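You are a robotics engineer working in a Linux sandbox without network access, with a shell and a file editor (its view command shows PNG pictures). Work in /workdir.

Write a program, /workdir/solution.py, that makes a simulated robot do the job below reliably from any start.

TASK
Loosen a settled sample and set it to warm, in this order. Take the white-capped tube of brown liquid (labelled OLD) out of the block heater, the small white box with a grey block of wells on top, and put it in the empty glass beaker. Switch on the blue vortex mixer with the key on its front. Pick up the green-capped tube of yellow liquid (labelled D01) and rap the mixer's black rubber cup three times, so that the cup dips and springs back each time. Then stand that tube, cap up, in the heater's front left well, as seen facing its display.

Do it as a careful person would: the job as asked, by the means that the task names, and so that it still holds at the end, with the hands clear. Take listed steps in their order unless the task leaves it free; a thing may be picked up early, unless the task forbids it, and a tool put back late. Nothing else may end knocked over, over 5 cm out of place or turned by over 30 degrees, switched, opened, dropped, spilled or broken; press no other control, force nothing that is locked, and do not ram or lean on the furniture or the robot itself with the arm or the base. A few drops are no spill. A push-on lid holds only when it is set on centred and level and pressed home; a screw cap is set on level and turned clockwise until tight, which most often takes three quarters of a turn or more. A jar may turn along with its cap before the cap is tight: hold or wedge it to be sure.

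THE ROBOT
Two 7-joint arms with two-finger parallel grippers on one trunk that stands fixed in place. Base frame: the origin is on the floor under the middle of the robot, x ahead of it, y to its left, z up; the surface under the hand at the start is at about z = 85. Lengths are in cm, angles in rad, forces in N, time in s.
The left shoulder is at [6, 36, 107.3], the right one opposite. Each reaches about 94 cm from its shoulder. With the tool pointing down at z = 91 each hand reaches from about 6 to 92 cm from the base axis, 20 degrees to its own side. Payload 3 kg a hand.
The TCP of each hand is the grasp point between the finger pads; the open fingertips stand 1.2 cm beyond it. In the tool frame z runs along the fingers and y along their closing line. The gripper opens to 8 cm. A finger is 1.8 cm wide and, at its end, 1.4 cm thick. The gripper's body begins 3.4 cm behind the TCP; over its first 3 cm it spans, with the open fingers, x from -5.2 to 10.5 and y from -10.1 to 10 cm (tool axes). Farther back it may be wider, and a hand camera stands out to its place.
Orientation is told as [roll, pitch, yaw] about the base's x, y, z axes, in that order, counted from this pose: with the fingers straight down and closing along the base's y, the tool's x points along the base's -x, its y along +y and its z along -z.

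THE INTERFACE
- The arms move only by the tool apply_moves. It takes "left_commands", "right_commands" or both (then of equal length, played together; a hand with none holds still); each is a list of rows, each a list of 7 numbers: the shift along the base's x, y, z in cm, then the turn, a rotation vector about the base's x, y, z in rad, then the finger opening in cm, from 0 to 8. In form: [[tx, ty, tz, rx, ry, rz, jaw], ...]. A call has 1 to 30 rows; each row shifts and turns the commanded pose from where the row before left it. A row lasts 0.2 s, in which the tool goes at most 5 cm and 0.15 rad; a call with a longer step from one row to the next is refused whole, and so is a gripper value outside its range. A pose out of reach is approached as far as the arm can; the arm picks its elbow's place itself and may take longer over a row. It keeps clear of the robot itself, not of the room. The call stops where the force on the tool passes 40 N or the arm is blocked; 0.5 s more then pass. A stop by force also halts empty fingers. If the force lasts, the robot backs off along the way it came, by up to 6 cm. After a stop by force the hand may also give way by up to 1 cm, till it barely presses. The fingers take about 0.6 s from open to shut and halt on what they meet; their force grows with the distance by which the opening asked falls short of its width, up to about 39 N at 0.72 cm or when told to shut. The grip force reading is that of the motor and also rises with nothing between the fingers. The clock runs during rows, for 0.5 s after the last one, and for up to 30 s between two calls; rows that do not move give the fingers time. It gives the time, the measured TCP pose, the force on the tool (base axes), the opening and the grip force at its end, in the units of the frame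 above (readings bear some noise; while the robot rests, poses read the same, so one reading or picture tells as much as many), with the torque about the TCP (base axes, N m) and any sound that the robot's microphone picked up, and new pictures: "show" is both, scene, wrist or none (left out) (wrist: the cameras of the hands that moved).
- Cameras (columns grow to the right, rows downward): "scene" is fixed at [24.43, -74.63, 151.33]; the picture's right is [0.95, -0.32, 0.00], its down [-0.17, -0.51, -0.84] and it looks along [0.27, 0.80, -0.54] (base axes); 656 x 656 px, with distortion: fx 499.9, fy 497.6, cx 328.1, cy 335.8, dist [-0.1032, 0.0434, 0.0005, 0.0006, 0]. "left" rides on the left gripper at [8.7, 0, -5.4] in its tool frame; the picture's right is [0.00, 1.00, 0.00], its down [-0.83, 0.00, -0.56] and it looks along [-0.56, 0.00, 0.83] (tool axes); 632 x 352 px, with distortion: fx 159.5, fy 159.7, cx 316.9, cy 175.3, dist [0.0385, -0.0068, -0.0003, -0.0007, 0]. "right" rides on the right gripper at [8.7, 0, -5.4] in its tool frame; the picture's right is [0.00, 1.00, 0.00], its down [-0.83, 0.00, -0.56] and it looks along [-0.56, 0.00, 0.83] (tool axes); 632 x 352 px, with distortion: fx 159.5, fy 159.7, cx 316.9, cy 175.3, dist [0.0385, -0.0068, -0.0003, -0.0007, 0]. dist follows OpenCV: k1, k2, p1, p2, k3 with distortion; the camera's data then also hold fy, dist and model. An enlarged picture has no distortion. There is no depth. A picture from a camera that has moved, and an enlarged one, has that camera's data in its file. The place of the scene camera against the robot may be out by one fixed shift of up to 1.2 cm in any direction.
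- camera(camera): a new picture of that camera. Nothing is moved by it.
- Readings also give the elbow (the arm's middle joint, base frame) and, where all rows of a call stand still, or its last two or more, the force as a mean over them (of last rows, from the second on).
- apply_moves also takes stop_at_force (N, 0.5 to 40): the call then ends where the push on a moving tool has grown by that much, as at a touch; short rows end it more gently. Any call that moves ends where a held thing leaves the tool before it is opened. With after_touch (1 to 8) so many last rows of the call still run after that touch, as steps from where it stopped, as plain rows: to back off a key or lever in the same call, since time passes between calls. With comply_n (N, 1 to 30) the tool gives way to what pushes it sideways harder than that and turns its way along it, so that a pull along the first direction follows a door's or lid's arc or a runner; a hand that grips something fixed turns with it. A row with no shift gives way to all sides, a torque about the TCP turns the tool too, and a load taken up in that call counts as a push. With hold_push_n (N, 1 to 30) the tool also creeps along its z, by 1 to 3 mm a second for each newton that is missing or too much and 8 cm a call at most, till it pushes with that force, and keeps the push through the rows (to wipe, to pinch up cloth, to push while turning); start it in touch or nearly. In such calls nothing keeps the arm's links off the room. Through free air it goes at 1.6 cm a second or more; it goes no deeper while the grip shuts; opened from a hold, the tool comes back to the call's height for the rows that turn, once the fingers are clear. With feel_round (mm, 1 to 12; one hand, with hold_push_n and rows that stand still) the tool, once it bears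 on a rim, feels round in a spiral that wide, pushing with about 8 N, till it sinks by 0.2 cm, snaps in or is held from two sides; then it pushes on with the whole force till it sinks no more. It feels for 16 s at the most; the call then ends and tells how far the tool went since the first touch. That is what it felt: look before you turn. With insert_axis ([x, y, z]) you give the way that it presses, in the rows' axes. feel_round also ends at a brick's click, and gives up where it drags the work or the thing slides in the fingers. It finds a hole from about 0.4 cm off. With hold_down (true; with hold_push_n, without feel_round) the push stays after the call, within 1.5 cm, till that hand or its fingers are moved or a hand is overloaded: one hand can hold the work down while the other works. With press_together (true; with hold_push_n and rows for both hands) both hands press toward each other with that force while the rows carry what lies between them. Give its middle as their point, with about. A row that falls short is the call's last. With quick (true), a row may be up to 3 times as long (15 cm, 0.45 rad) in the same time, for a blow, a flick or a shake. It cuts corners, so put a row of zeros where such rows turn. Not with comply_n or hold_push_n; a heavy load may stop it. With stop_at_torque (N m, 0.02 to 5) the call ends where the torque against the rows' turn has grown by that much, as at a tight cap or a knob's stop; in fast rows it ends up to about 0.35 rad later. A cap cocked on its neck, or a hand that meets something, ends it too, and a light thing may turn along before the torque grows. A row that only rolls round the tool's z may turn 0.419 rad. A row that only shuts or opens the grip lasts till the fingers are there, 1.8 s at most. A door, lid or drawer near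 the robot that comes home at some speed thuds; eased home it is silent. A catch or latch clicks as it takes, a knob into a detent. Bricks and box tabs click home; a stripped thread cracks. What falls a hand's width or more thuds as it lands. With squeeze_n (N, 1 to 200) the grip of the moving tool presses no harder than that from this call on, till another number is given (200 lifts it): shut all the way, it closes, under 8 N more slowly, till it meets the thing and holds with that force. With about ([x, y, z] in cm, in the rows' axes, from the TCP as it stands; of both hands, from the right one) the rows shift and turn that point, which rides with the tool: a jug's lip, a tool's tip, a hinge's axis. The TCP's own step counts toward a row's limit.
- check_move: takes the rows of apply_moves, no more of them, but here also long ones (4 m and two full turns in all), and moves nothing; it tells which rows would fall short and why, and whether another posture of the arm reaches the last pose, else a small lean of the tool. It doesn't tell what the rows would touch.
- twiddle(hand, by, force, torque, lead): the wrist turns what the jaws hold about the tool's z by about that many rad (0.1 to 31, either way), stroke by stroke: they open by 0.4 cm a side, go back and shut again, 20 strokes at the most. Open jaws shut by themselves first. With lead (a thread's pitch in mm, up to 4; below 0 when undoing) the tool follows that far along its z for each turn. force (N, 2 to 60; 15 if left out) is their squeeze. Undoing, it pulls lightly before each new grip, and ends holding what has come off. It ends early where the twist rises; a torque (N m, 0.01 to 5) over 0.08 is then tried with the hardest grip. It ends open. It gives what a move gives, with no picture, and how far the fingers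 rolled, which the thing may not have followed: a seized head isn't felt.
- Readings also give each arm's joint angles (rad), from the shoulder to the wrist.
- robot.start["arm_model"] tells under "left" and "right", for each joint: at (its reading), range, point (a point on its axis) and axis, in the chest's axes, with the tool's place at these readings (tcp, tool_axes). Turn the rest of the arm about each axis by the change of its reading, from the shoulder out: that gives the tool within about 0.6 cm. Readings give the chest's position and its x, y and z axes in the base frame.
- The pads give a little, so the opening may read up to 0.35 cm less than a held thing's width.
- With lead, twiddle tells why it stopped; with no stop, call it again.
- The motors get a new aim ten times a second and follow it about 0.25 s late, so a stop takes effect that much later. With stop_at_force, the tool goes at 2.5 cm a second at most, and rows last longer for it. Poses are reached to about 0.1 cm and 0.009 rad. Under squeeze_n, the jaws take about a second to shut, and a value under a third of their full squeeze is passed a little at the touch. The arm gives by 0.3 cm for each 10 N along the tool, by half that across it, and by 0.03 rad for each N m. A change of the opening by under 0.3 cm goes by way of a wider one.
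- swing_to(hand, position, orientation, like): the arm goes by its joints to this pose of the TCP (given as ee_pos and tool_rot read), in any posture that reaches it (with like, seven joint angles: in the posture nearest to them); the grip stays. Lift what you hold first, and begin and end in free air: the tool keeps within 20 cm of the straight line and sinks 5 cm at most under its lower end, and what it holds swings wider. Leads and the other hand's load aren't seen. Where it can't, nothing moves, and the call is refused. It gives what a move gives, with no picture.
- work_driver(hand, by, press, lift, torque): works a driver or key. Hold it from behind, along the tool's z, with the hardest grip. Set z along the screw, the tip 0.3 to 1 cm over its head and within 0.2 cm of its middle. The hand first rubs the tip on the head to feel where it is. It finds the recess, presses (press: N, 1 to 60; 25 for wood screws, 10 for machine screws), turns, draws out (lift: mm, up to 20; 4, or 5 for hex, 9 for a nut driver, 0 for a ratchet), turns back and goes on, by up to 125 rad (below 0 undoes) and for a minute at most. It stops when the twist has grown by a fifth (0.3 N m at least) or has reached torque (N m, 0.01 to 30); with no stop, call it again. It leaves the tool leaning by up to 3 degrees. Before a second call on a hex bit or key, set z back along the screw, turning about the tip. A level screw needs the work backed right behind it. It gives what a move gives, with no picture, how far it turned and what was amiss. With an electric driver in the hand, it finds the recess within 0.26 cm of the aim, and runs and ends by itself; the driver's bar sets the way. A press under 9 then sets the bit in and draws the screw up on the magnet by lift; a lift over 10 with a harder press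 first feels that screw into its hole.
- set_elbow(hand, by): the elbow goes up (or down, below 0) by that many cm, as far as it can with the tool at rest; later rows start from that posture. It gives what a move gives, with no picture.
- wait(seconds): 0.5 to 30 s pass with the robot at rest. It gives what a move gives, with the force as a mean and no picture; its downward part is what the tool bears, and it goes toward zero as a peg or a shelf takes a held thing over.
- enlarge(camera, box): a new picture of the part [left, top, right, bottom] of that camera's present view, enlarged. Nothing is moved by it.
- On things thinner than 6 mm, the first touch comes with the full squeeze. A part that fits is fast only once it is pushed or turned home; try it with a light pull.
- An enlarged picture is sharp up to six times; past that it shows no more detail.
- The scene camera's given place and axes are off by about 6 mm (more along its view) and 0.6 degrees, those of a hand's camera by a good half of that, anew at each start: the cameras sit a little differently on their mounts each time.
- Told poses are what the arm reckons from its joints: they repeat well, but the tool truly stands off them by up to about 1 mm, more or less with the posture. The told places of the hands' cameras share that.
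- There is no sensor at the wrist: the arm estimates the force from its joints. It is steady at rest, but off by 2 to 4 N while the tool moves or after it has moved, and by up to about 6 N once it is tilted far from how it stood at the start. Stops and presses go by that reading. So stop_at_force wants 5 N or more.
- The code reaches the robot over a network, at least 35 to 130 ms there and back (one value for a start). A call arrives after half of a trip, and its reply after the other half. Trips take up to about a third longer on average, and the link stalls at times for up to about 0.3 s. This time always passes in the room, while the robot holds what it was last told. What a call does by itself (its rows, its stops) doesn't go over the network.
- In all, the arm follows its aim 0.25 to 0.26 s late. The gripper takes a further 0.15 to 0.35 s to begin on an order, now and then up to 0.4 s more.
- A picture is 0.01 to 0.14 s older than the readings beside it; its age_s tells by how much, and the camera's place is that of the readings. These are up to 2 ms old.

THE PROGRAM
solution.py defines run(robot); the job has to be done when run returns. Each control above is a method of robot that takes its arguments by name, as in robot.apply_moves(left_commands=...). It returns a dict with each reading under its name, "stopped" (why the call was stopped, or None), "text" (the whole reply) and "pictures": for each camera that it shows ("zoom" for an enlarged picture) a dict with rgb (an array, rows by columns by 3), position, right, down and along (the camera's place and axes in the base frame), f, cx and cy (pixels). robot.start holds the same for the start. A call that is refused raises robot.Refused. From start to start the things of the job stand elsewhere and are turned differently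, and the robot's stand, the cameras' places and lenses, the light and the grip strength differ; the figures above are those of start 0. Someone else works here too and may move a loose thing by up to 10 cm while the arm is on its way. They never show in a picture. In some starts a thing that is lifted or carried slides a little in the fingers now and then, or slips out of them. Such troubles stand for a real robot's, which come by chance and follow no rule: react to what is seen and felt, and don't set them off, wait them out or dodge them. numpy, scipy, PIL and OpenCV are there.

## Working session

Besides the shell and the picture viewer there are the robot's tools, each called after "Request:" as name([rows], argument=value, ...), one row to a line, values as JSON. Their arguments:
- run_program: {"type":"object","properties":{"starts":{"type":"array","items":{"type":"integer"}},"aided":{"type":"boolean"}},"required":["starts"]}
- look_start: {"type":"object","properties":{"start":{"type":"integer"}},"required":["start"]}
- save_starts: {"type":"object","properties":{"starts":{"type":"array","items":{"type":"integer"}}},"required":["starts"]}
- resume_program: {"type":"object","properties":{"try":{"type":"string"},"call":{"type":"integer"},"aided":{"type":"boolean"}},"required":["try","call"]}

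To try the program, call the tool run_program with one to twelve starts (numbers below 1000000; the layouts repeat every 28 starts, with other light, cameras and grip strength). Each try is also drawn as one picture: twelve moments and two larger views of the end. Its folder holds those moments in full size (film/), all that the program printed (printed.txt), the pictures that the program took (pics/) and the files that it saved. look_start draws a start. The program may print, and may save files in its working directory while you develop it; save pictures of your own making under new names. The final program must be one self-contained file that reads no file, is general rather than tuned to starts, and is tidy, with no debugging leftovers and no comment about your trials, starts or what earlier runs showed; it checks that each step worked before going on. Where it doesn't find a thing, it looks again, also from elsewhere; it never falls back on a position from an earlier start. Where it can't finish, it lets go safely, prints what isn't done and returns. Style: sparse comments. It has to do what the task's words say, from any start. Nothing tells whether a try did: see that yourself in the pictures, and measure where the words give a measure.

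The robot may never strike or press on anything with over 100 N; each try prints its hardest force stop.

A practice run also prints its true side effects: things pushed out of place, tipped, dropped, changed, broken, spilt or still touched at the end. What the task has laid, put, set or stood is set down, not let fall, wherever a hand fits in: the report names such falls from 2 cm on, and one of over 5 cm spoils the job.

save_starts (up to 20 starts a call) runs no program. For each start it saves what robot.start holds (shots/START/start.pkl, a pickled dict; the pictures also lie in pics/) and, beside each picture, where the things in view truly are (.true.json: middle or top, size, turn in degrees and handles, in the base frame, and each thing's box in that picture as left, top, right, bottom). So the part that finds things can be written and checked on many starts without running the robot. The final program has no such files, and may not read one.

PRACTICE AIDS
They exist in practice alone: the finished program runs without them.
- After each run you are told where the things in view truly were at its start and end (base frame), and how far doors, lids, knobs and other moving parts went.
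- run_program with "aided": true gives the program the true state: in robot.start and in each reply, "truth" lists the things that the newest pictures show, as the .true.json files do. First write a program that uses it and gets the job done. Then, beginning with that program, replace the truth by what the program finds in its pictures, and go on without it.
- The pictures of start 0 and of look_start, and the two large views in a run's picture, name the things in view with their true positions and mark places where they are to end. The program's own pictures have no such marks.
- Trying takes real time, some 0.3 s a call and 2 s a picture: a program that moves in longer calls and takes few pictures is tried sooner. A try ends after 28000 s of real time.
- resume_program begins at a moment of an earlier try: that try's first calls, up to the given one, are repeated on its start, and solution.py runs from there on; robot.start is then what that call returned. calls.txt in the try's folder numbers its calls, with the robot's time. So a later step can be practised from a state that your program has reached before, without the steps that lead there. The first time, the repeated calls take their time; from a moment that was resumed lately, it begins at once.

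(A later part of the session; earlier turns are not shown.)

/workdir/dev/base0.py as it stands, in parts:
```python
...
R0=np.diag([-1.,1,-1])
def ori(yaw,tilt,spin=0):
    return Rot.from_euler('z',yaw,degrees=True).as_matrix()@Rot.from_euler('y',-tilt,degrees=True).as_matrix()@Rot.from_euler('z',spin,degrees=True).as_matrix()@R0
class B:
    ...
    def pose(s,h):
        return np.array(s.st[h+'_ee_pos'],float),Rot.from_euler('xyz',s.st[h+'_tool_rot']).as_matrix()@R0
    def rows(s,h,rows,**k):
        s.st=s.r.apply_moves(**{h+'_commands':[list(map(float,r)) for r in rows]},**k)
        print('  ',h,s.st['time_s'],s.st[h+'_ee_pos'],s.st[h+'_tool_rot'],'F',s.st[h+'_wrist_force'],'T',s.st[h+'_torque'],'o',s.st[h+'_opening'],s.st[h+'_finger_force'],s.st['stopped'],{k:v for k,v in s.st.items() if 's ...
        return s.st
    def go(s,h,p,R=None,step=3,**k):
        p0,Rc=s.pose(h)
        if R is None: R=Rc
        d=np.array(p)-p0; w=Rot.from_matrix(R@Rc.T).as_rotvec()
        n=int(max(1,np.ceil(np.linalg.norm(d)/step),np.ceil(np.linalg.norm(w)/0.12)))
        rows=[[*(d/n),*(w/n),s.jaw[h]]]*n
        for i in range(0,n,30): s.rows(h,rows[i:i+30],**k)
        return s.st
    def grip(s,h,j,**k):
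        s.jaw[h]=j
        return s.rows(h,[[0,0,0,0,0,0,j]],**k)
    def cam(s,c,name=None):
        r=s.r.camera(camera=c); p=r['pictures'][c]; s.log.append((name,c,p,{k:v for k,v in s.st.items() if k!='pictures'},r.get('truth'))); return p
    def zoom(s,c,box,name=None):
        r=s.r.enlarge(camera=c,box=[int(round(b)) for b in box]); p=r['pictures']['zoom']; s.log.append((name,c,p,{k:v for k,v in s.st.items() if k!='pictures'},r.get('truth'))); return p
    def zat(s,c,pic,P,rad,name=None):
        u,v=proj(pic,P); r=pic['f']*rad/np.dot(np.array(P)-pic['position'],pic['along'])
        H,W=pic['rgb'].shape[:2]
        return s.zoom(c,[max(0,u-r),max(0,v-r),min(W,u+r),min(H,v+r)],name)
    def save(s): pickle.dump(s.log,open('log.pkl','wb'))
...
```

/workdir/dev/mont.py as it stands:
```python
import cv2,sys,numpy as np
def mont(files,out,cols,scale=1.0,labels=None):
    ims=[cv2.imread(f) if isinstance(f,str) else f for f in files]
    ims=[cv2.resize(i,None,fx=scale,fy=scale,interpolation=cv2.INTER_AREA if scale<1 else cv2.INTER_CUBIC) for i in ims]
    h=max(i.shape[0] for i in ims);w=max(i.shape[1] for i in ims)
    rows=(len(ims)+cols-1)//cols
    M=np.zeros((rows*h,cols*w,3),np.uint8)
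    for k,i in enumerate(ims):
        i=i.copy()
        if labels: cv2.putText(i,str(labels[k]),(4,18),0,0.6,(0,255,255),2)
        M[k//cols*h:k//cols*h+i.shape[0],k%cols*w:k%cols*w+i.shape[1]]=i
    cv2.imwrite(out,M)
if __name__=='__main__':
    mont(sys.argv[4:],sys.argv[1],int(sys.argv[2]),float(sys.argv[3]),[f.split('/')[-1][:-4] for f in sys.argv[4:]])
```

View /workdir/dev/m.png

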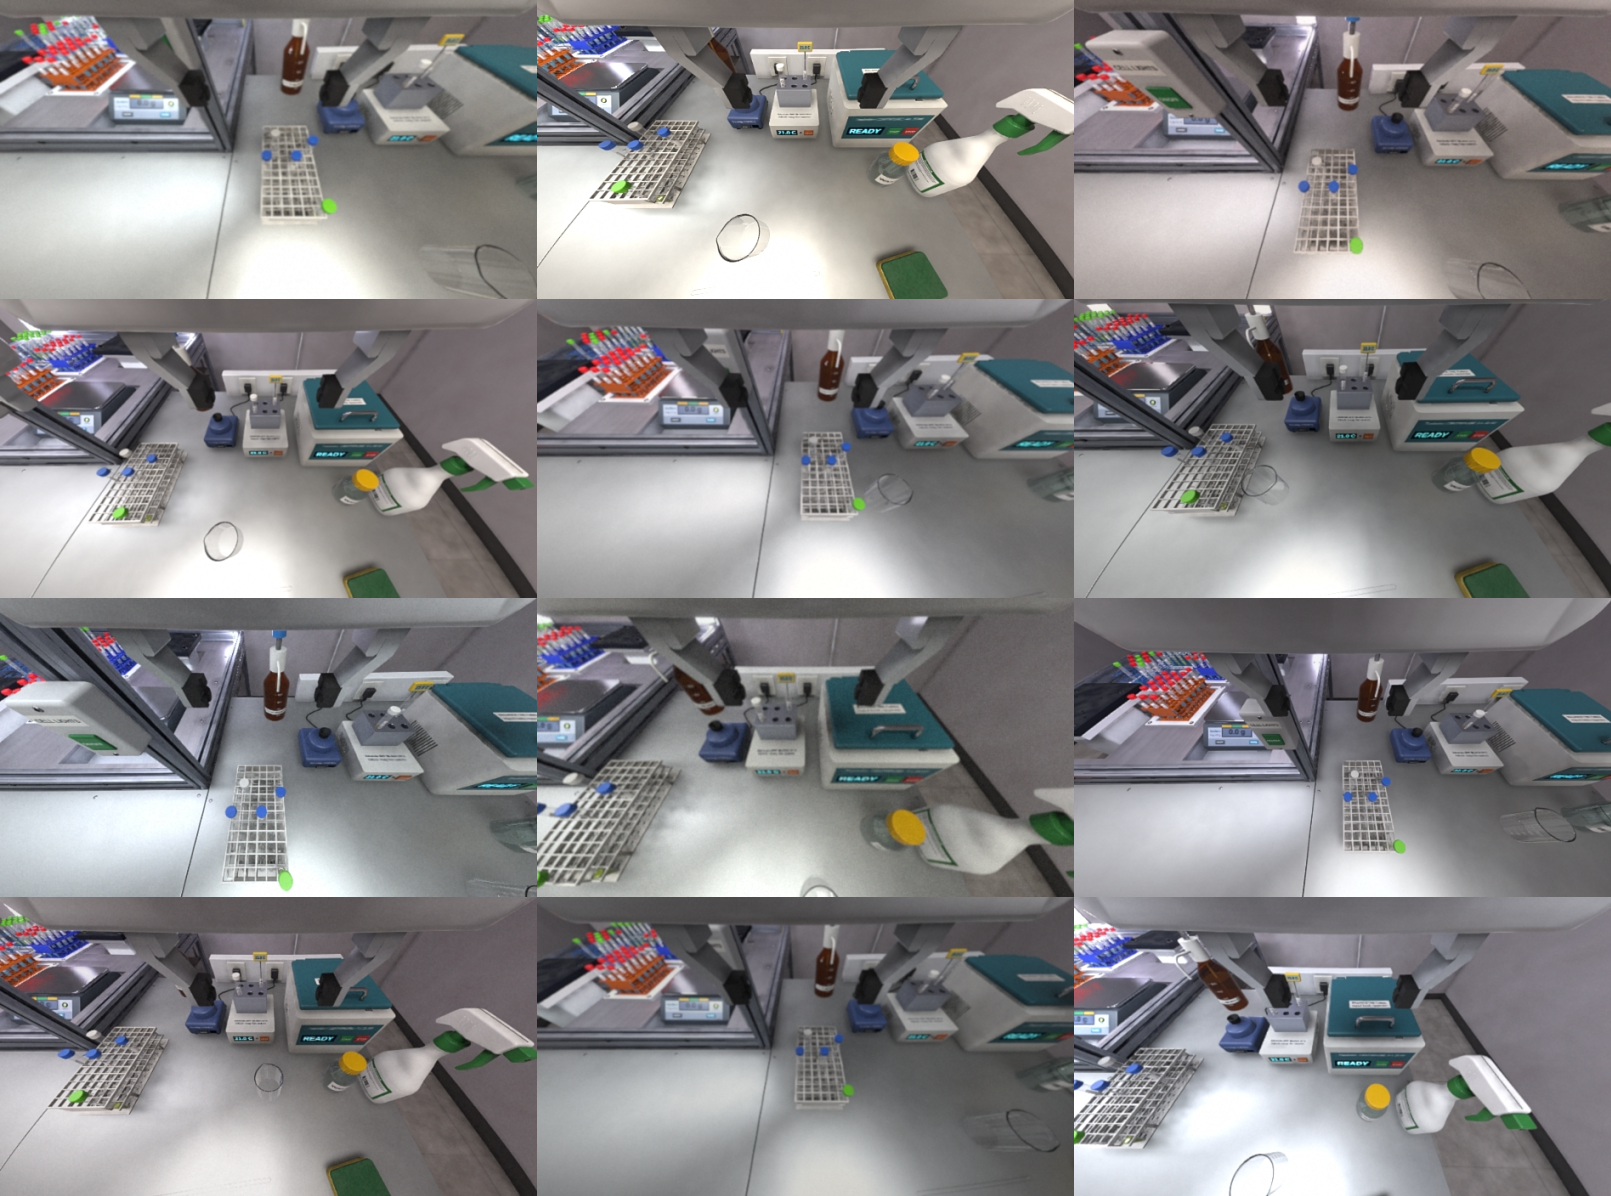

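```bash
cd /workdir; cat > dev/e2.py <<'E'
def run(robot):
    b=B(robot); h='right'
    b.go(h,[42,-25,108],ori(0,-20))
    for j in (8,4,2,0):
        b.grip(h,j)
        p=b.cam(h,'f%d'%j); b.zoom(h,[217,200,417,310],'fz%d'%j)
    b.zoom(h,[257,215,377,285],'fzz')
    b.grip(h,8)
    s=robot.start['pictures']['scene']
    b.go(h,[50,-20,112],ori(-25,0)@Rot.from_euler('x',0).as_matrix())
    R=ori(-25,0); R=Rot.from_rotvec(R[:,0]*np.radians(35)).as_matrix()@R
    b.go(h,[50,-20,112],R)
    b.zat('scene',s,np.array([50,-20,112])-R[:,2]*12,20,'side')
    b.go(h,[50,-20,108],ori(65,-35))
    b.zat('scene',s,np.array([50,-20,108])-ori(65,-35)[:,2]*10,20,'front')
    b.go(h,[55,-20,112],ori(0,0))
    b.go(h,[72,-24,116],ori(0,0))
    b.go(h,[72,-24,116],ori(0,15))
    p=b.cam(h,'top'); b.zat(h,p,[80,-26,98.6],5,'block')
    b.go(h,[74,-16,116],ori(-20,25))
    p=b.cam(h,'top'); b.zat(h,p,[80,-26,98.6],5,'block'); b.zat(h,p,[78,-8.5,93],7,'mixer')
    b.go(h,[68,-28,110],ori(25,30))
    p=b.cam(h,'top'); b.zat(h,p,[80,-26,98.6],5,'block'); b.zat(h,p,[78,-8.5,93],7,'mixer')
    b.save()
E
cat dev/base0.py dev/e2.py > solution.py
```

```text
(no output)
```

Request:
run_program(starts=[0], aided=true)

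```text
start 0: the program ran to its end; ended at 25 s after 33 calls; force stops 0; side effects: none; picture: runs/004_start0/film.png
truly, at the start (base frame, cm): waste tube middle [78.0, -22.5, 98.5], turned -90.0 degrees; lab beaker middle [37.8, -17.6, 89.7], turned -85.0 degrees; vortex mixer key middle [70.9, -8.5, 87.6], slid to -0.0 (shut 0.0, open 0.2); test tube middle [46.1, 5.8, 91.2], turned -90.0 degrees; vortex cup middle [78.0, -8.5, 95.5], slid to -0.0 (shut 0.0, open 0.3); front left heater well top [78.0, -22.5, 92.6], turned -90.0 degrees; cell light button middle [60.8, 29.0, 114.0], slid to -0.0 (shut 0.0, open 0.2); tube cap middle [56.0, 16.2, 96.7], turned -140.0 degrees; tube cap middle [56.0, 10.0, 96.7], turned -118.0 degrees; tube cap middle [46.1, 5.8, 96.7], turned -90.0 degrees; tube cap middle [62.0, 14.1, 96.7], turned -136.0 degrees; tube cap middle [60.0, 5.8, 96.7], turned -43.0 degrees; empty tube middle [56.0, 16.2, 91.2], turned -140.0 degrees; empty tube middle [56.0, 10.0, 91.2], turned -118.0 degrees; balance tube middle [62.0, 14.1, 91.2], turned -136.0 degrees; empty tube middle [60.0, 5.8, 91.2], turned -43.0 degrees
truly, at the end (base frame, cm): waste tube middle [78.0, -22.5, 98.5], turned -90.0 degrees; lab beaker middle [37.8, -17.6, 89.7], turned -85.0 degrees; vortex mixer key middle [70.9, -8.5, 87.6], slid to -0.0 (shut 0.0, open 0.2); test tube middle [46.1, 5.8, 91.2], turned -90.0 degrees; vortex cup middle [78.0, -8.5, 95.5], slid to -0.0 (shut 0.0, open 0.3); front left heater well top [78.0, -22.5, 92.6], turned -90.0 degrees; tube cap middle [78.0, -22.5, 104.0], turned -90.0 degrees; stem thermometer middle [82.9, -29.5, 101.4], turned -90.0 degrees; cell light button middle [60.8, 29.0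, 114.0], slid to -0.0 (shut 0.0, open 0.2); dummy tube middle [82.6, -29.5, 98.5], turned -90.0 degrees; tube cap middle [56.0, 16.2, 96.7], turned -140.0 degrees; tube cap middle [56.0, 10.0, 96.7], turned -118.0 degrees; heater key middle [66.9, -30.7, 88.8], slid to -0.0 (shut 0.0, open 0.2); tube cap middle [46.1, 5.8, 96.7], turned -90.0 degrees; block heater middle [77.0, -26.0, 91.7], turned -90.0 degrees; tube cap middle [62.0, 14.1, 96.7], turned -136.0 degrees
truly, parts that move: vortex mixer key slides from 0 (shut) to 2 (open) mm: -0 at the start, -0 to -0 on the way, -0 at the end; vortex cup slides from 0 (shut) to 3 (open) mm: -0 at the start, -0 to -0 on the way, -0 at the end; cell light button slides from 0 (shut) to 2 (open) mm: -0 at the start, -0 to -0 on the way, -0 at the end; heater key slides from 0 (shut) to 2 (open) mm: -0 at the start, -0 to -0 on the way, -0 at the end
   right 1.4 [41.99, -25.02, 107.97] [0.0, 0.353, -0.002] F [-0.4, -0.1, -0.5] T [0.03, 0.11, 0.02] o 7.99 0.0 None {}
   right 2.1 [42.03, -24.98, 108.02] [0.0, 0.351, -0.002] F [-1.2, 0.9, -0.4] T [-0.07, 0.0, 0.03] o 7.99 0.0 None {}
   right 3.9 [42.03, -24.99, 108.02] [0.0, 0.351, -0.002] F [-1.3, 0.9, -0.7] T [-0.08, 0.01, 0.02] o 4.0 0.1 None {}
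   right 5.2 [42.03, -24.99, 108.02] [0.0, 0.351, -0.002] F [-1.5, 0.9, -0.8] T [-0.08, -0.01, 0.02] o 2.0 0.2 None {}
   right 6.5 [42.03, -24.99, 108.02] [0.0, 0.351, -0.002] F [-1.7, 0.6, -0.6] T [-0.08, -0.03, 0.03] o 0.0 30.3 None {}
   right 8.3 [42.03, -24.98, 108.02] [0.0, 0.351, -0.002] F [-1.7, 1.1, -0.4] T [-0.13, -0.04, 0.02] o 7.96 0.0 None {}
   right 9.9 [50.0, -19.93, 112.04] [0.002, 0.002, -0.436] F [-1.7, -0.1, -2.3] T [-0.09, -0.22, 0.02] o 7.96 0.0 None {}
   right 11.7 [49.91, -20.01, 111.96] [-0.612, -0.005, -0.433] F [0.6, -0.1, -2.9] T [-0.06, 0.14, 0.03] o 7.96 0.1 None {}
   right 15.1 [50.05, -20.04, 108.06] [0.0, 0.616, 1.14] F [-0.8, 1.5, -0.9] T [-0.15, 0.0, 0.13] o 7.96 0.1 None {}
   right 18.0 [55.06, -20.03, 112.01] [0.005, -0.002, -0.003] F [-0.4, -1.0, -0.1] T [-0.06, -0.03, -0.11] o 7.96 0.1 None {}
   right 19.7 [71.91, -24.03, 115.99] [-0.004, 0.005, 0.0] F [-0.5, 0.5, -1.8] T [-0.16, -0.07, -0.05] o 7.96 0.1 None {}
   right 20.9 [72.09, -24.02, 115.96] [-0.002, -0.267, 0.0] F [0.0, -2.2, -2.4] T [0.13, -0.04, 0.05] o 7.96 0.0 None {}
   right 22.4 [74.02, -16.05, 115.98] [0.0, -0.438, -0.349] F [0.2, -1.6, -3.7] T [0.19, -0.21, 0.16] o 7.96 0.1 None {}
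   right 24.6 [67.95, -27.89, 110.07] [0.004, -0.525, 0.44] F [-1.8, 0.0, -1.3] T [0.13, -0.08, 0.0] o 7.96 0.1 None {}
```

```bash
cd /workdir/dev; cat > t.py <<'E'
import pickle,numpy as np,cv2
from mont import mont
L=pickle.load(open('../runs/004_start0/log.pkl','rb'))
for i,l in enumerate(L): print(i,l[0],l[1],l[2]['rgb'].shape,round(l[2]['f']),l[2]['cx'],l[2]['cy'])
g=lambda i:L[i][2]['rgb'][:,:,::-1]
mont([g(i) for i in (1,3,5,8)],'m.png',2,1)
mont([g(i) for i in (9,10)],'m1.png',2,1)
T={}
for l in L:
    for t in l[4] or []:
        T[t['name']]=t
for n,t in T.items(): print({k:v for k,v in t.items() if k not in('box','tilt')})
E
python3 t.py
```

```text
0 f8 right (352, 632, 3) 160 316.9 175.3
1 fz8 right (351, 632, 3) 511 315.1 -74.3
2 f4 right (352, 632, 3) 160 316.9 175.3
3 fz4 right (351, 632, 3) 511 315.1 -74.3
4 f2 right (352, 632, 3) 160 316.9 175.3
5 fz2 right (351, 632, 3) 511 315.1 -74.3
6 f0 right (352, 632, 3) 160 316.9 175.3
7 fz0 right (351, 632, 3) 511 315.1 -74.3
8 fzz right (351, 632, 3) 816 315.1 -201.4
9 side scene (656, 656, 3) 1146 205.6 508.1
10 front scene (656, 656, 3) 1183 207.2 421.1
11 top right (352, 632, 3) 160 316.9 175.3
12 block right (351, 632, 3) 938 385.4 311.5
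13 top right (352, 632, 3) 160 316.9 175.3
14 block right (351, 632, 3) 911 578.4 392.1
15 mixer right (351, 632, 3) 576 97.6 564.3
16 top right (352, 632, 3) 160 316.9 175.3
17 block right (351, 632, 3) 864 439.2 212.1
18 mixer right (351, 632, 3) 815 -15.8 265.6
{'name': 'waste tube', 'centre': [78.0, -22.5, 98.5], 'size': [1.7, 1.7, 11.8], 'yaw': -90.0, 'foot_top_z': [92.6, 104.4]}
{'name': 'lab beaker', 'centre': [37.8, -17.6, 89.7], 'size': [7.5, 7.1, 9.5], 'yaw': -85.0, 'foot_top_z': [85.0, 94.5]}
{'name': 'vortex mixer key', 'centre': [70.9, -8.5, 87.6], 'handles': [[70.7, -8.5, 87.6]], 'moves': 'slides', 'axis': [1.0, 0.0, 0.0], 'now': -0.0, 'shut_open': [0.0, 0.2]}
{'name': 'test tube', 'centre': [46.1, 5.8, 91.2], 'size': [1.7, 1.7, 11.8], 'yaw': -90.0, 'foot_top_z': [85.3, 97.1]}
{'name': 'vortex cup', 'centre': [78.0, -8.5, 95.5], 'moves': 'slides', 'axis': [0.0, 0.0, -1.0], 'now': -0.0, 'shut_open': [0.0, 0.3]}
{'name': 'front left heater well', 'top': [78.0, -22.5, 92.6], 'size': [1.8, 1.8], 'yaw': -90.0}
{'name': 'cell light button', 'centre': [60.8, 29.0, 114.0], 'handles': [[60.6, 29.0, 114.0]], 'moves': 'slides', 'axis': [1.0, 0.0, 0.0], 'now': -0.0, 'shut_open': [0.0, 0.2]}
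{'name': 'tube cap', 'centre': [62.0, 14.1, 96.7], 'size': [2.2, 2.2, 1.2], 'yaw': -136.0, 'foot_top_z': [96.1, 97.3]}
{'name': 'empty tube', 'centre': [56.0, 16.2, 91.2], 'size': [1.7, 1.7, 11.8], 'yaw': -140.0, 'foot_top_z': [85.3, 97.1]}
{'name': 'stirring rod', 'centre': [30.5, -20.0, 85.3], 'size': [25.0, 0.7, 0.7], 'yaw': -84.0, 'foot_top_z': [85.0, 85.7]}
{'name': 'balance tube', 'centre': [62.0, 14.1, 91.2], 'size': [1.7, 1.7, 11.8], 'yaw': -136.0, 'foot_top_z': [85.3, 97.1]}
{'name': 'heater key', 'centre': [66.9, -30.7, 88.8], 'handles': [[66.6, -30.7, 88.8]], 'moves': 'slides', 'axis': [1.0, 0.0, 0.0], 'now': -0.0, 'shut_open': [0.0, 0.2]}
{'name': 'stem thermometer', 'centre': [82.9, -29.5, 101.4], 'size': [4.2, 1.0, 13.2], 'yaw': -90.0, 'foot_top_z': [94.8, 108.0]}
{'name': 'dummy tube', 'centre': [82.6, -29.5, 98.5], 'size': [1.7, 1.7, 11.8], 'yaw': -90.0, 'foot_top_z': [92.6, 104.4]}
{'name': 'block heater', 'centre': [77.0, -26.0, 91.7], 'size': [16.0, 20.0, 13.5], 'yaw': -90.0, 'foot_top_z': [85.0, 98.5]}
```

View /workdir/dev/m.png

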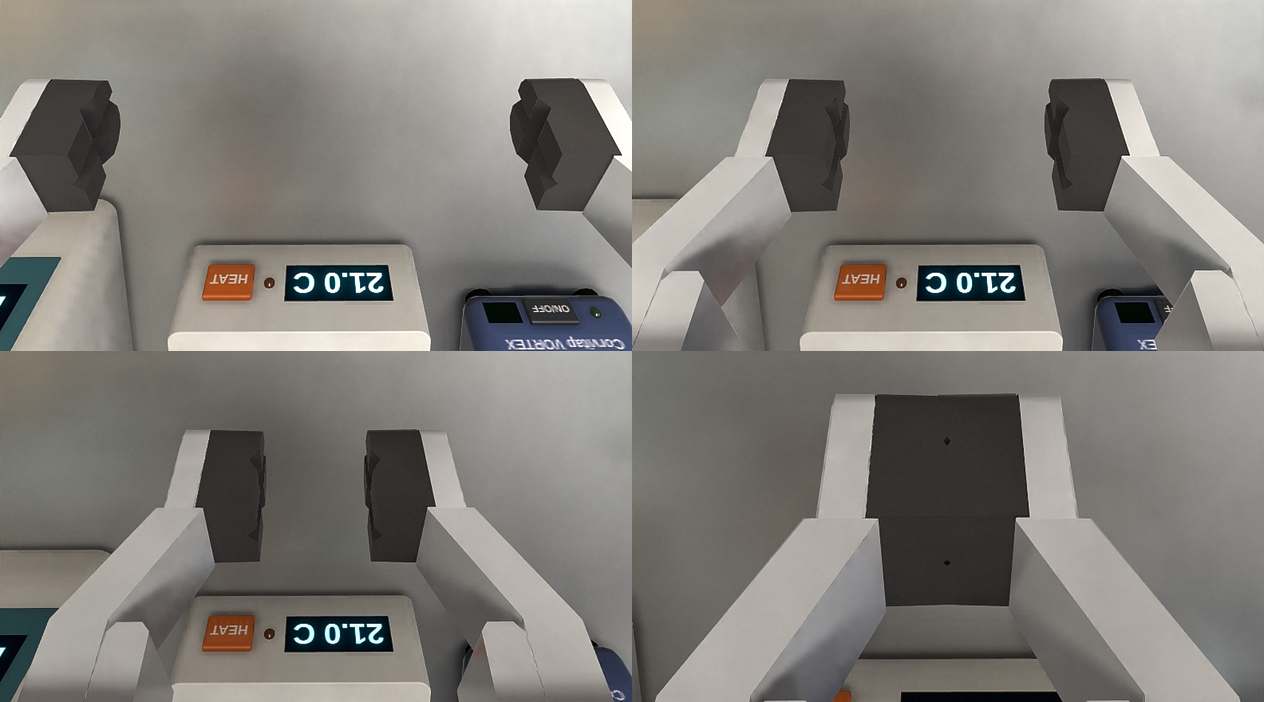

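View /workdir/dev/m1.png

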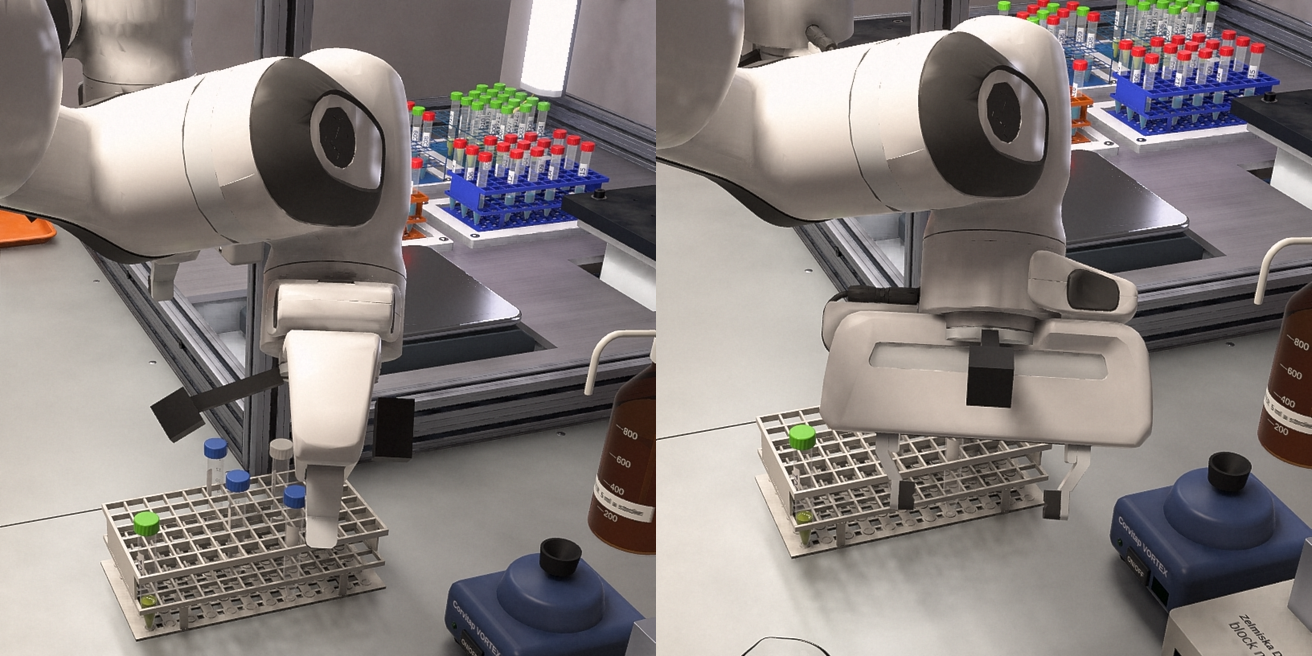

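```bash
cd /workdir/dev; cat > t.py <<'E'
import pickle,numpy as np,cv2
from mont import mont
L=pickle.load(open('../runs/004_start0/log.pkl','rb'))
L3=pickle.load(open('../runs/003_start0/log.pkl','rb'))
g=lambda i,L=L:L[i][2]['rgb'][:,:,::-1]
mont([g(i) for i in (12,14,17,15,18)]+[g(4,L3)],'m.png',2,1)
E
python3 t.py
```

```text
(no output)
```

View /workdir/dev/m.png

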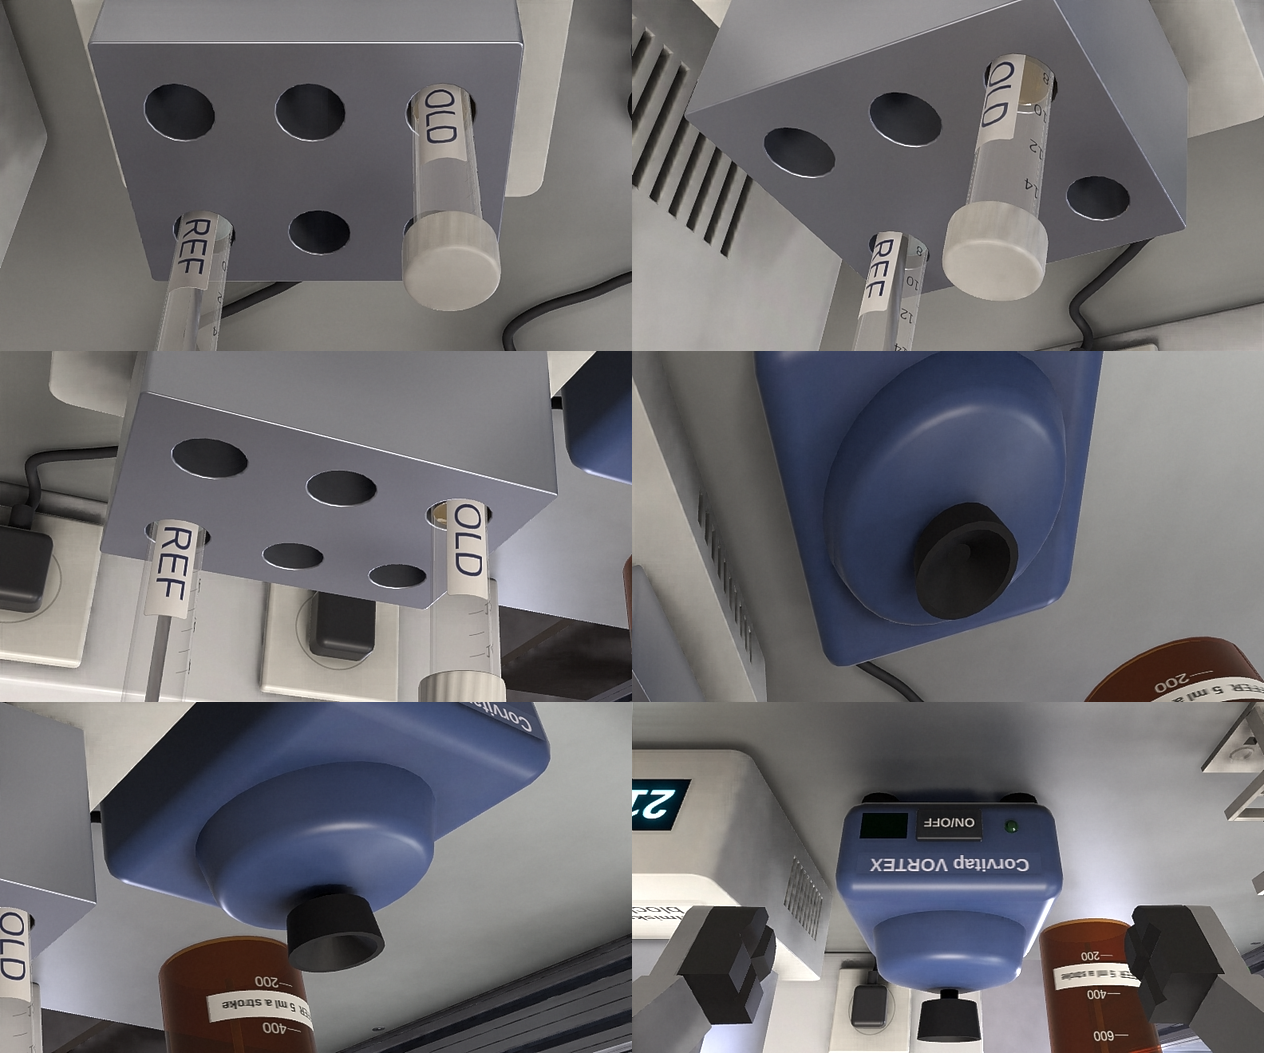

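```bash
cd /workdir/dev; cat > meas.py <<'E'
import pickle,numpy as np,cv2
from scipy.optimize import least_squares
from scipy.ndimage import map_coordinates,gaussian_filter
from base0 import *
np.set_printoptions(precision=3,suppress=True,linewidth=200)
L=pickle.load(open('../runs/004_start0/log.pkl','rb'))
L3=pickle.load(open('../runs/003_start0/log.pkl','rb'))
MP=np.array([8.65,0,-5.32]); al=np.array([-0.562,0,0.827]); al/=np.linalg.norm(al); MA=np.array([[0,1,0],np.cross(al,[0,1,0]),al])
def cam(l,c,mode=0):
    p=l[2]; A=np.array([p['right'],p['down'],p['along']]); pos=p['position']
    if mode:
        R=Rot.from_euler('xyz',l[3]['right_tool_rot']).as_matrix()@R0; A=MA@R.T; pos=l[3]['right_ee_pos']+R@MP
    return pos+A.T@c[:3],Rot.from_rotvec(c[3:6]).as_matrix()@A,p
def pr(C,P):
    pos,A,p=C; d=(np.array(P,float)-pos)@A.T
    return d[...,:2]/d[...,2:]*p['f']+[p['cx'],p['cy']]
def ell(l,uv):
    g=gaussian_filter(l[2]['rgb'].mean(2),0.8)
    th=g[int(uv[1])-60 if uv[1]>60 else 0:int(uv[1])+60,max(0,int(uv[0])-70):int(uv[0])+70]
    t=np.median(th)*0.78
    n,lab=cv2.connectedComponents((g<t).astype(np.uint8)); m=(lab==lab[int(uv[1]),int(uv[0])]).astype(np.uint8)
    c=max(cv2.findContours(m,0,1)[0],key=len)[:,0].astype(float); return cv2.convexHull(c.astype(np.float32))[:,0]
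W={'fm':(78,-26),'fr':(78,-29.5),'rl':(82.6,-22.5),'rm':(82.6,-26)}
obs=[(L[12],{'fr':(179,112),'fm':(310,112),'rm':(319,232)}),(L[14],{'fr':(167,152),'fm':(273,119),'rl':(466,198)}),(L[17],{'fr':(209,107),'fm':(341,137),'rm':(292,204),'rl':(397,225)}),(L3[6],{'fr':(211,110),'fm':(295,112),'rm':(297,143)})]
a=np.linspace(0,2*np.pi,16,endpoint=False); N=np.c_[np.cos(a),np.sin(a)]; b=np.linspace(0,2*np.pi,90); circ=np.c_[np.cos(b),np.sin(b),0*b]
H=[(l,k,(ell(l,uv)@N.T).max(0)+0.4) for l,o in obs[:3] for k,uv in o.items()]
for mode in (1,0):
    def res(x):
        return np.concatenate([(pr(cam(l,x,mode),np.array([*W[k],98.5])+x[6]*circ)@N.T).max(0)-h for l,k,h in H])
    r=least_squares(res,[0,0,0,0,0,0,0.9],loss='soft_l1'); print(mode,r.x,np.degrees(r.x[3:6]),r.fun.std())
c0=r.x[:6]
def tri(*ob):
    r=least_squares(lambda P:np.concatenate([pr(cam(l,c0),P)-uv for l,uv in ob]),[78,-15,95]); return r.x,np.abs(r.fun).max().round(1)
def plane(l,uv,ax,val):
    pos,A,p=cam(l,c0); d=np.array([(uv[0]-p['cx'])/p['f'],(uv[1]-p['cy'])/p['f'],1])@A
    return pos+d*(val-pos[ax])/d[ax]
if __name__=='__main__':
    for uv in [(90,43),(523,43),(153,281)]: print('block',plane(L[12],uv,2,98.5))
    for uv in [(553,228),(57,115)]: print('block',plane(L[14],uv,2,98.5))
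    m=L3[4]
    for n,uv,x in [('key',(285,111),70.7),('key',(349,139),70.7),('disp',(230,111),71),('disp',(275,136),71),('led',(379,124),70.9),('cupL',(285,338),78),('cupR',(347,338),78),('cupb',(289,300),78),('cupt',(316,341),76.4),('stem',(316,288),77.5),('bodyL',(205,170),72),('bodyR',(430,170),72),('bodyb',(316,102),71),('bodyt',(316,185),72),('domeL',(243,240),78),('domeR',(392,240),78)]: print(n,plane(m,uv,0,x))
    m=L[1]
    for n,uv,x in [('heat',(208,265),66.6),('heat',(254,300),66.6),('disp',(285,266),67),('disp',(393,300),67),('hb',(197,245),67),('ht',(430,335),67)]: print(n,plane(m,uv,0,x))
    # pads, in the told tool frame
    def toolcam(l):
        Rc=Rot.from_rotvec(c0[3:6]).as_matrix(); return MP+MA.T@c0[:3],Rc@MA,l[2]
    m=L[8]; C=toolcam(m)
    def pl(C,uv,ax,val):
        pos,A,p=C; d=np.array([(uv[0]-p['cx'])/p['f'],(uv[1]-p['cy'])/p['f'],1])@A
        return pos+d*(val-pos[ax])/d[ax]
    for uv in [(243.5,44),(386.5,44),(234.5,166),(396.5,166),(254,254),(376.5,254)]: print('pad',pl(C,uv,0,0.875),pl(C,uv,0,-0.875))
    for uv8,uv2 in [((50,79),(210,79)),((14,155),(196,156)),((47,211),(216,210)),((580,79),(421,80)),((615,155),(435,156)),((585,210),(415,210))]:
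        s=np.sign(uv8[0]-316)
        r=least_squares(lambda P:np.r_[pr(toolcam(L[1]),P+[0,s*4,0])-uv8,pr(toolcam(L[5]),P+[0,s*1,0])-uv2],np.zeros(3)); print(r.x)
E
python3 meas.py
```

```text
1 [-0.361 -0.147  0.095  0.01  -0.013 -0.012  0.924] [ 0.576 -0.726 -0.697] 1.4682800431601049
0 [ 0.113 -0.066 -0.033  0.008  0.007 -0.001  0.934] [ 0.435  0.377 -0.057] 0.7758772315222874
block [ 75.91  -31.407  98.5  ]
block [ 75.904 -20.533  98.5  ]
block [ 84.859 -31.551  98.5  ]
block [ 84.679 -20.572  98.5  ]
block [ 75.915 -31.339  98.5  ]
key [ 70.7   -10.127  87.083]
key [70.7   -6.85  88.672]
disp [ 71.    -13.061  86.925]
disp [ 71.    -10.593  88.373]
led [70.9   -5.265 87.715]
cupL [ 78.    -10.126  96.693]
cupR [78.    -6.844 96.671]
cupb [78.    -9.993 94.882]
cupt [76.4   -8.468 96.937]
stem [77.5   -8.503 94.35 ]
bodyL [ 72.    -14.159  89.806]
bodyR [72.    -2.701 89.748]
bodyb [71.    -8.524 86.355]
bodyt [72.    -8.492 90.567]
domeL [ 78.    -12.862  91.699]
domeR [78.    -4.033 91.648]
heat [ 66.6   -32.306  88.248]
heat [ 66.6   -28.888  90.703]
disp [ 67.    -27.115  87.944]
disp [ 67.    -20.07   90.338]
hb [ 67.    -33.527  86.29 ]
ht [ 67.    -18.17   92.506]
pad [ 0.875 -0.797  0.961] [-0.875 -1.     2.359]
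pad [0.875 0.888 0.963] [-0.875  1.061  2.362]
pad [ 0.875 -0.772 -0.572] [-0.875 -0.969  0.485]
pad [ 0.875  0.888 -0.568] [-0.875  1.061  0.489]
pad [ 0.875 -0.513 -1.449] [-0.875 -0.653 -0.588]
pad [ 0.875  0.633 -1.446] [-0.875  0.749 -0.584]
[ 0.944 -0.916  0.912]
[ 0.854 -0.901 -0.559]
[-0.558 -0.704 -0.743]
[0.818 1.051 1.01 ]
[ 0.691  1.059 -0.446]
[-0.57   0.818 -0.711]
```

```bash
cd /workdir; cat > dev/e3.py <<'E'
def run(robot):
    b=B(robot); h='right'; A=np.array
    T={t['name']:A(t.get('centre',t.get('top'))) for t in robot.start['truth']}
    well=T['front left heater well']; cup=T['vortex cup']; key=T['vortex mixer key']; g=T['test tube']
    def now(n):
        r=robot.camera(camera='scene'); return [t for t in r['truth'] if t['name']==n][0]
    p,_=b.pose('left'); b.go('left',[35,p[1],122]); b.go('left',[30,42,122])
    R=ori(0,35); b.jaw[h]=4
    G=A([well[0],well[1],102.1])
    b.go(h,G-R[:,2]*6+[0,0,3],R); p=b.cam(h,'pre'); b.go(h,G-R[:,2]*3,R); b.go(h,G,R,step=1)
    b.grip(h,0,squeeze_n=20); p=b.cam(h,'held'); 
    b.go(h,G+[0,0,8],R,step=1); p=b.cam(h,'lift'); b.zat(h,p,G+[0,0,2],6,'lift')
    bk=A(now('lab beaker')['centre'])
    b.go(h,[bk[0],bk[1],108],R); p=b.cam(h,'over')
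    bk=A(now('lab beaker')['centre'])
    b.go(h,[bk[0],bk[1],106],R)
    b.go(h,[bk[0],bk[1],96.5],R,step=1.5); p=b.cam(h,'in')
    b.go(h,[bk[0],bk[1],94.0],R,step=0.25,stop_at_force=6)
    b.grip(h,2.8); p=b.cam(h,'rel'); b.grip(h,3.5)
    b.go(h,[bk[0]-2,bk[1],105],R); p=b.cam(h,'after')
    R=ori(0,20); b.jaw[h]=0
    K=key+[-0.2-1.25,0,0.8]
    b.go(h,K+[-2,0,14],R); b.go(h,K+[-1.5,0,0],R); p=b.cam(h,'key'); b.zat(h,p,key,4,'key')
    b.go(h,K+[-0.6,0,0],R); b.go(h,K+[0.8,0,0],R,step=0.1,stop_at_force=8); print(b.st['text'][-300:])
    b.go(h,K+[-1.5,0,0],R); print(b.st['text'][-300:]); p=b.cam(h,'key2'); b.zat(h,p,key,4,'key2')
    b.go(h,K+[-2,0,16],R)
    R=ori(10,35); b.jaw[h]=4; G=A([g[0],g[1],94.8])
    b.go(h,G-R[:,2]*6+[0,0,5],R); b.go(h,G-R[:,2]*3,R); p=b.cam(h,'pre'); b.go(h,G,R,step=1)
    b.grip(h,0,squeeze_n=20)
    b.go(h,G+[0,0,14],R,step=1.5); p=b.cam(h,'lift'); b.zat(h,p,G+[0,0,9],7,'lift')
    C=A([cup[0],cup[1],96.7+9.5])
    b.go(h,C+[0,0,2],R); p=b.cam(h,'cup'); b.zat(h,p,[cup[0],cup[1],98],3,'cup')
    b.go(h,C,R)
    for i in range(7):
        b.rows(h,[[0,0,-0.3,0,0,0,0],[0,0,0,0,0,0,0],[0,0,0,0,0,0,0]])
        print([t for t in robot.camera(camera=h)['truth'] if t['name']=='vortex cup'][0]['now'])
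        if b.st[h+'_wrist_force'][2]>10: break
    b.zat(h,b.cam(h),[cup[0],cup[1],98],3,'cup')
    b.go(h,C+[0,0,4],R)
    R=ori(0,35); G=A([well[0],well[1],102.1])
    b.go(h,G+[0,0,7.5],R); p=b.cam(h,'well'); b.zat(h,p,G+[0,0,-2],3,'well')
    b.go(h,G+[0,0,-0.5],R,step=0.4,stop_at_force=8)
    b.grip(h,4); b.go(h,G-R[:,2]*8,R); b.cam(h,'end')
    b.save()
E
sed -i "s/print('  ',h,s.st\['time_s'\],s.st\[h+'_ee_pos'\],s.st\[h+'_tool_rot'\],'F',s.st\[h+'_wrist_force'\],'T',s.st\[h+'_torque'\],/print(s.st['time_s'],s.st[h+'_ee_pos'],'F',s.st[h+'_wrist_force'],/" dev/base0.py
cat dev/base0.py dev/e3.py > solution.py
```

```text
(no output)
```

Request:
run_program(starts=[0], aided=true)

```text
start 0: the program ran to its end; ended at 71 s after 70 calls; force stops 0; side effects: beaker tipped; beaker was pushed out of place; stirring rod was pushed out of place; picture: runs/005_start0/film.png
truly, at the start (base frame, cm): waste tube middle [78.0, -22.5, 98.5], turned -90.0 degrees; lab beaker middle [37.8, -17.6, 89.7], turned -85.0 degrees; vortex mixer key middle [70.9, -8.5, 87.6], slid to -0.0 (shut 0.0, open 0.2); test tube middle [46.1, 5.8, 91.2], turned -90.0 degrees; vortex cup middle [78.0, -8.5, 95.5], slid to -0.0 (shut 0.0, open 0.3); front left heater well top [78.0, -22.5, 92.6], turned -90.0 degrees; cell light button middle [60.8, 29.0, 114.0], slid to -0.0 (shut 0.0, open 0.2); tube cap middle [56.0, 16.2, 96.7], turned -140.0 degrees; tube cap middle [56.0, 10.0, 96.7], turned -118.0 degrees; tube cap middle [46.1, 5.8, 96.7], turned -90.0 degrees; tube cap middle [62.0, 14.1, 96.7], turned -136.0 degrees; tube cap middle [60.0, 5.8, 96.7], turned -43.0 degrees; empty tube middle [56.0, 16.2, 91.2], turned -140.0 degrees; empty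 tube middle [56.0, 10.0, 91.2], turned -118.0 degrees; balance tube middle [62.0, 14.1, 91.2], turned -136.0 degrees; empty tube middle [60.0, 5.8, 91.2], turned -43.0 degrees
truly, at the end (base frame, cm): waste tube middle [23.0, -55.1, 0.9], turned 177.0 degrees; lab beaker middle [32.8, -17.6, 88.8], turned -81.0 degrees; vortex mixer key middle [70.9, -8.5, 87.6], slid to -0.0 (shut 0.0, open 0.2); test tube middle [78.0, -22.5, 98.5], turned -101.0 degrees; vortex cup middle [78.0, -8.5, 95.5], slid to -0.0 (shut 0.0, open 0.3); front left heater well top [78.0, -22.5, 92.6], turned -90.0 degrees; tube cap middle [78.0, -22.5, 104.0], turned -101.0 degrees; stem thermometer middle [82.9, -29.5, 101.4], turned -90.0 degrees; dummy tube middle [82.6, -29.5, 98.5], turned -90.0 degrees; block heater middle [77.0, -26.0, 91.7], turned -90.0 degrees; heater key middle [66.9, -30.7, 88.8], slid to -0.0 (shut 0.0, open 0.2); vortex mixer middle [78.0, -8.5, 89.5], turned -90.0 degrees; centrifuge lid middle [77.8, -51.0, 102.8], turned to -0.0 degrees (shut 0.0, open 95.0); centrifuge middle [77.1, -51.0, 94.0], turned -90.0 degrees; tube cap middle [60.0, 5.8, 96.7], turned -43.0 degrees; vortex mixer cord middle [95.8, -12.5, 85.7]
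truly, parts that move: vortex mixer key slides from 0 (shut) to 2 (open) mm: -0 at the start, -0 to -0 on the way, -0 at the end; vortex cup slides from 0 (shut) to 3 (open) mm: -0 at the start, -0 to 3 on the way, -0 at the end; cell light button slides from 0 (shut) to 2 (open) mm: -0 at the start, -0 to -0 on the way, -0 at the end; spray bottle trigger turns from 0 (shut) to 20 (open) degrees: -0 at the start, -0 to -0 on the way, -0 at the end; heater key slides from 0 (shut) to 2 (open) mm: -0 at the start, -0 to -0 on the way, -0 at the end; centrifuge start key slides from 0 (shut) to 2 (open) mm: -0 at the start, -0 to -0 on the way, -0 at the end; centrifuge lid turns from 0 (shut) to 95 (open) degrees: -0 at the start, -0 to -0 on the way, -0 at the end; top drawer slides from 0 (shut) to 475 (open) mm: 0 at the start, 0 to 0 on the way, 0 at the end
None {}
33.0 [68.85, -8.52, 88.49] F [-1.1, 0.6, 0.1] o 0.0 0.1 None {}
35.0 [69.23, -8.44, 88.46] F [-0.2, 0.2, 0.2] o 0.0 0.1 stopped in row 7 (right hand): the force on the tool changed by as much as was asked; the commanded pose now lies on the row's line, as far along as the tool got {}
 z of: [2.269, -4.712]
chest position: [-0.01, -0.0, 107.28]
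chest axes: [[1.0, 0.0, 0.0001], [0.0, 1.0, -0.0001], [-0.0001, 0.0001, 1.0]]
stopped in row 7 (right hand): the force on the tool changed by as much as was asked; the commanded pose now lies on the row's line, as far along as the tool got
35.8 [67.93, -8.52, 88.35] F [-1.1, -0.2, -1.2] o 0.0 0.1 None {}
0
right_finger_force: 0.1
right_joint angles: [0.621, 0.531, -0.204, 1.963, -0.133, 0.337, 0.572]
right_elbow: [25.7, -24.0, 130.39]
right joints allow a turn about the tool's z of: [2.269, -4.712]
chest position: [-0.01, -0.01, 107.28]
chest axes: [[1.0, 0.0, 0.0], [0.0, 1.0, 0.0], [0.0, 0.0, 1.0]]
37.9 [67.44, -8.57, 104.39] F [-0.2, -1.2, -0.9] o 0.0 0.0 None {}
40.4 [42.69, 5.25, 104.7] F [-0.4, -0.6, -1.1] o 4.0 0.0 None {}
41.6 [44.47, 5.47, 97.2] F [-1.8, -2.3, -1.2] o 4.0 0.1 None {}
42.9 [46.07, 5.87, 94.87] F [0.2, -1.3, -2.8] o 4.0 0.1 None {}
44.8 [46.06, 5.84, 94.83] F [-0.6, -1.9, -2.8] o 1.59 18.6 None {}
47.4 [46.06, 5.86, 108.8] F [-0.9, -0.2, -4.2] o 1.59 19.3 None {}
50.5 [78.01, -8.56, 108.24] F [-0.5, -0.2, -2.2] o 1.59 18.6 None {}
51.6 [77.98, -8.53, 106.24] F [1.3, -0.9, -2.6] o 1.59 19.2 None {}
52.8 [77.97, -8.55, 105.88] F [-0.7, -0.7, -2.7] o 1.59 19.2 None {}
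-0.0
54.0 [77.98, -8.56, 105.59] F [0.2, -1.0, -2.8] o 1.59 19.0 None {}
-0.0
55.2 [77.97, -8.55, 105.3] F [0.7, -1.9, -2.3] o 1.59 18.7 None {}
-0.0
56.5 [77.97, -8.55, 104.97] F [1.8, -1.2, -1.5] o 1.59 18.2 None {}
-0.0
57.7 [77.98, -8.54, 104.76] F [0.7, -0.1, -0.1] o 1.59 18.7 None {}
0.1
59.0 [77.97, -8.54, 104.56] F [0.4, -0.2, 2.5] o 1.59 19.0 None {}
0.3
60.2 [77.95, -8.54, 104.55] F [0.2, -0.7, 7.0] o 1.59 19.1 None {}
0.3
61.4 [78.07, -8.52, 109.77] F [-0.9, -0.6, -3.6] o 1.59 18.8 None {}
63.0 [77.99, -22.46, 109.68] F [-0.8, -0.8, -3.9] o 1.59 18.1 None {}
68.4 [77.99, -22.52, 102.14] F [-0.7, -0.6, -0.6] o 1.59 19.2 stopped in row 21 (right hand): the force on the tool changed by as much as was asked; the commanded pose now lies on the row's line, as far along as the tool got {}
69.8 [77.99, -22.52, 102.13] F [0.2, -0.1, -1.1] o 4.0 0.0 None {}
71.0 [73.42, -22.44, 108.53] F [-0.8, -1.1, -2.7] o 4.0 0.2 None {}
```

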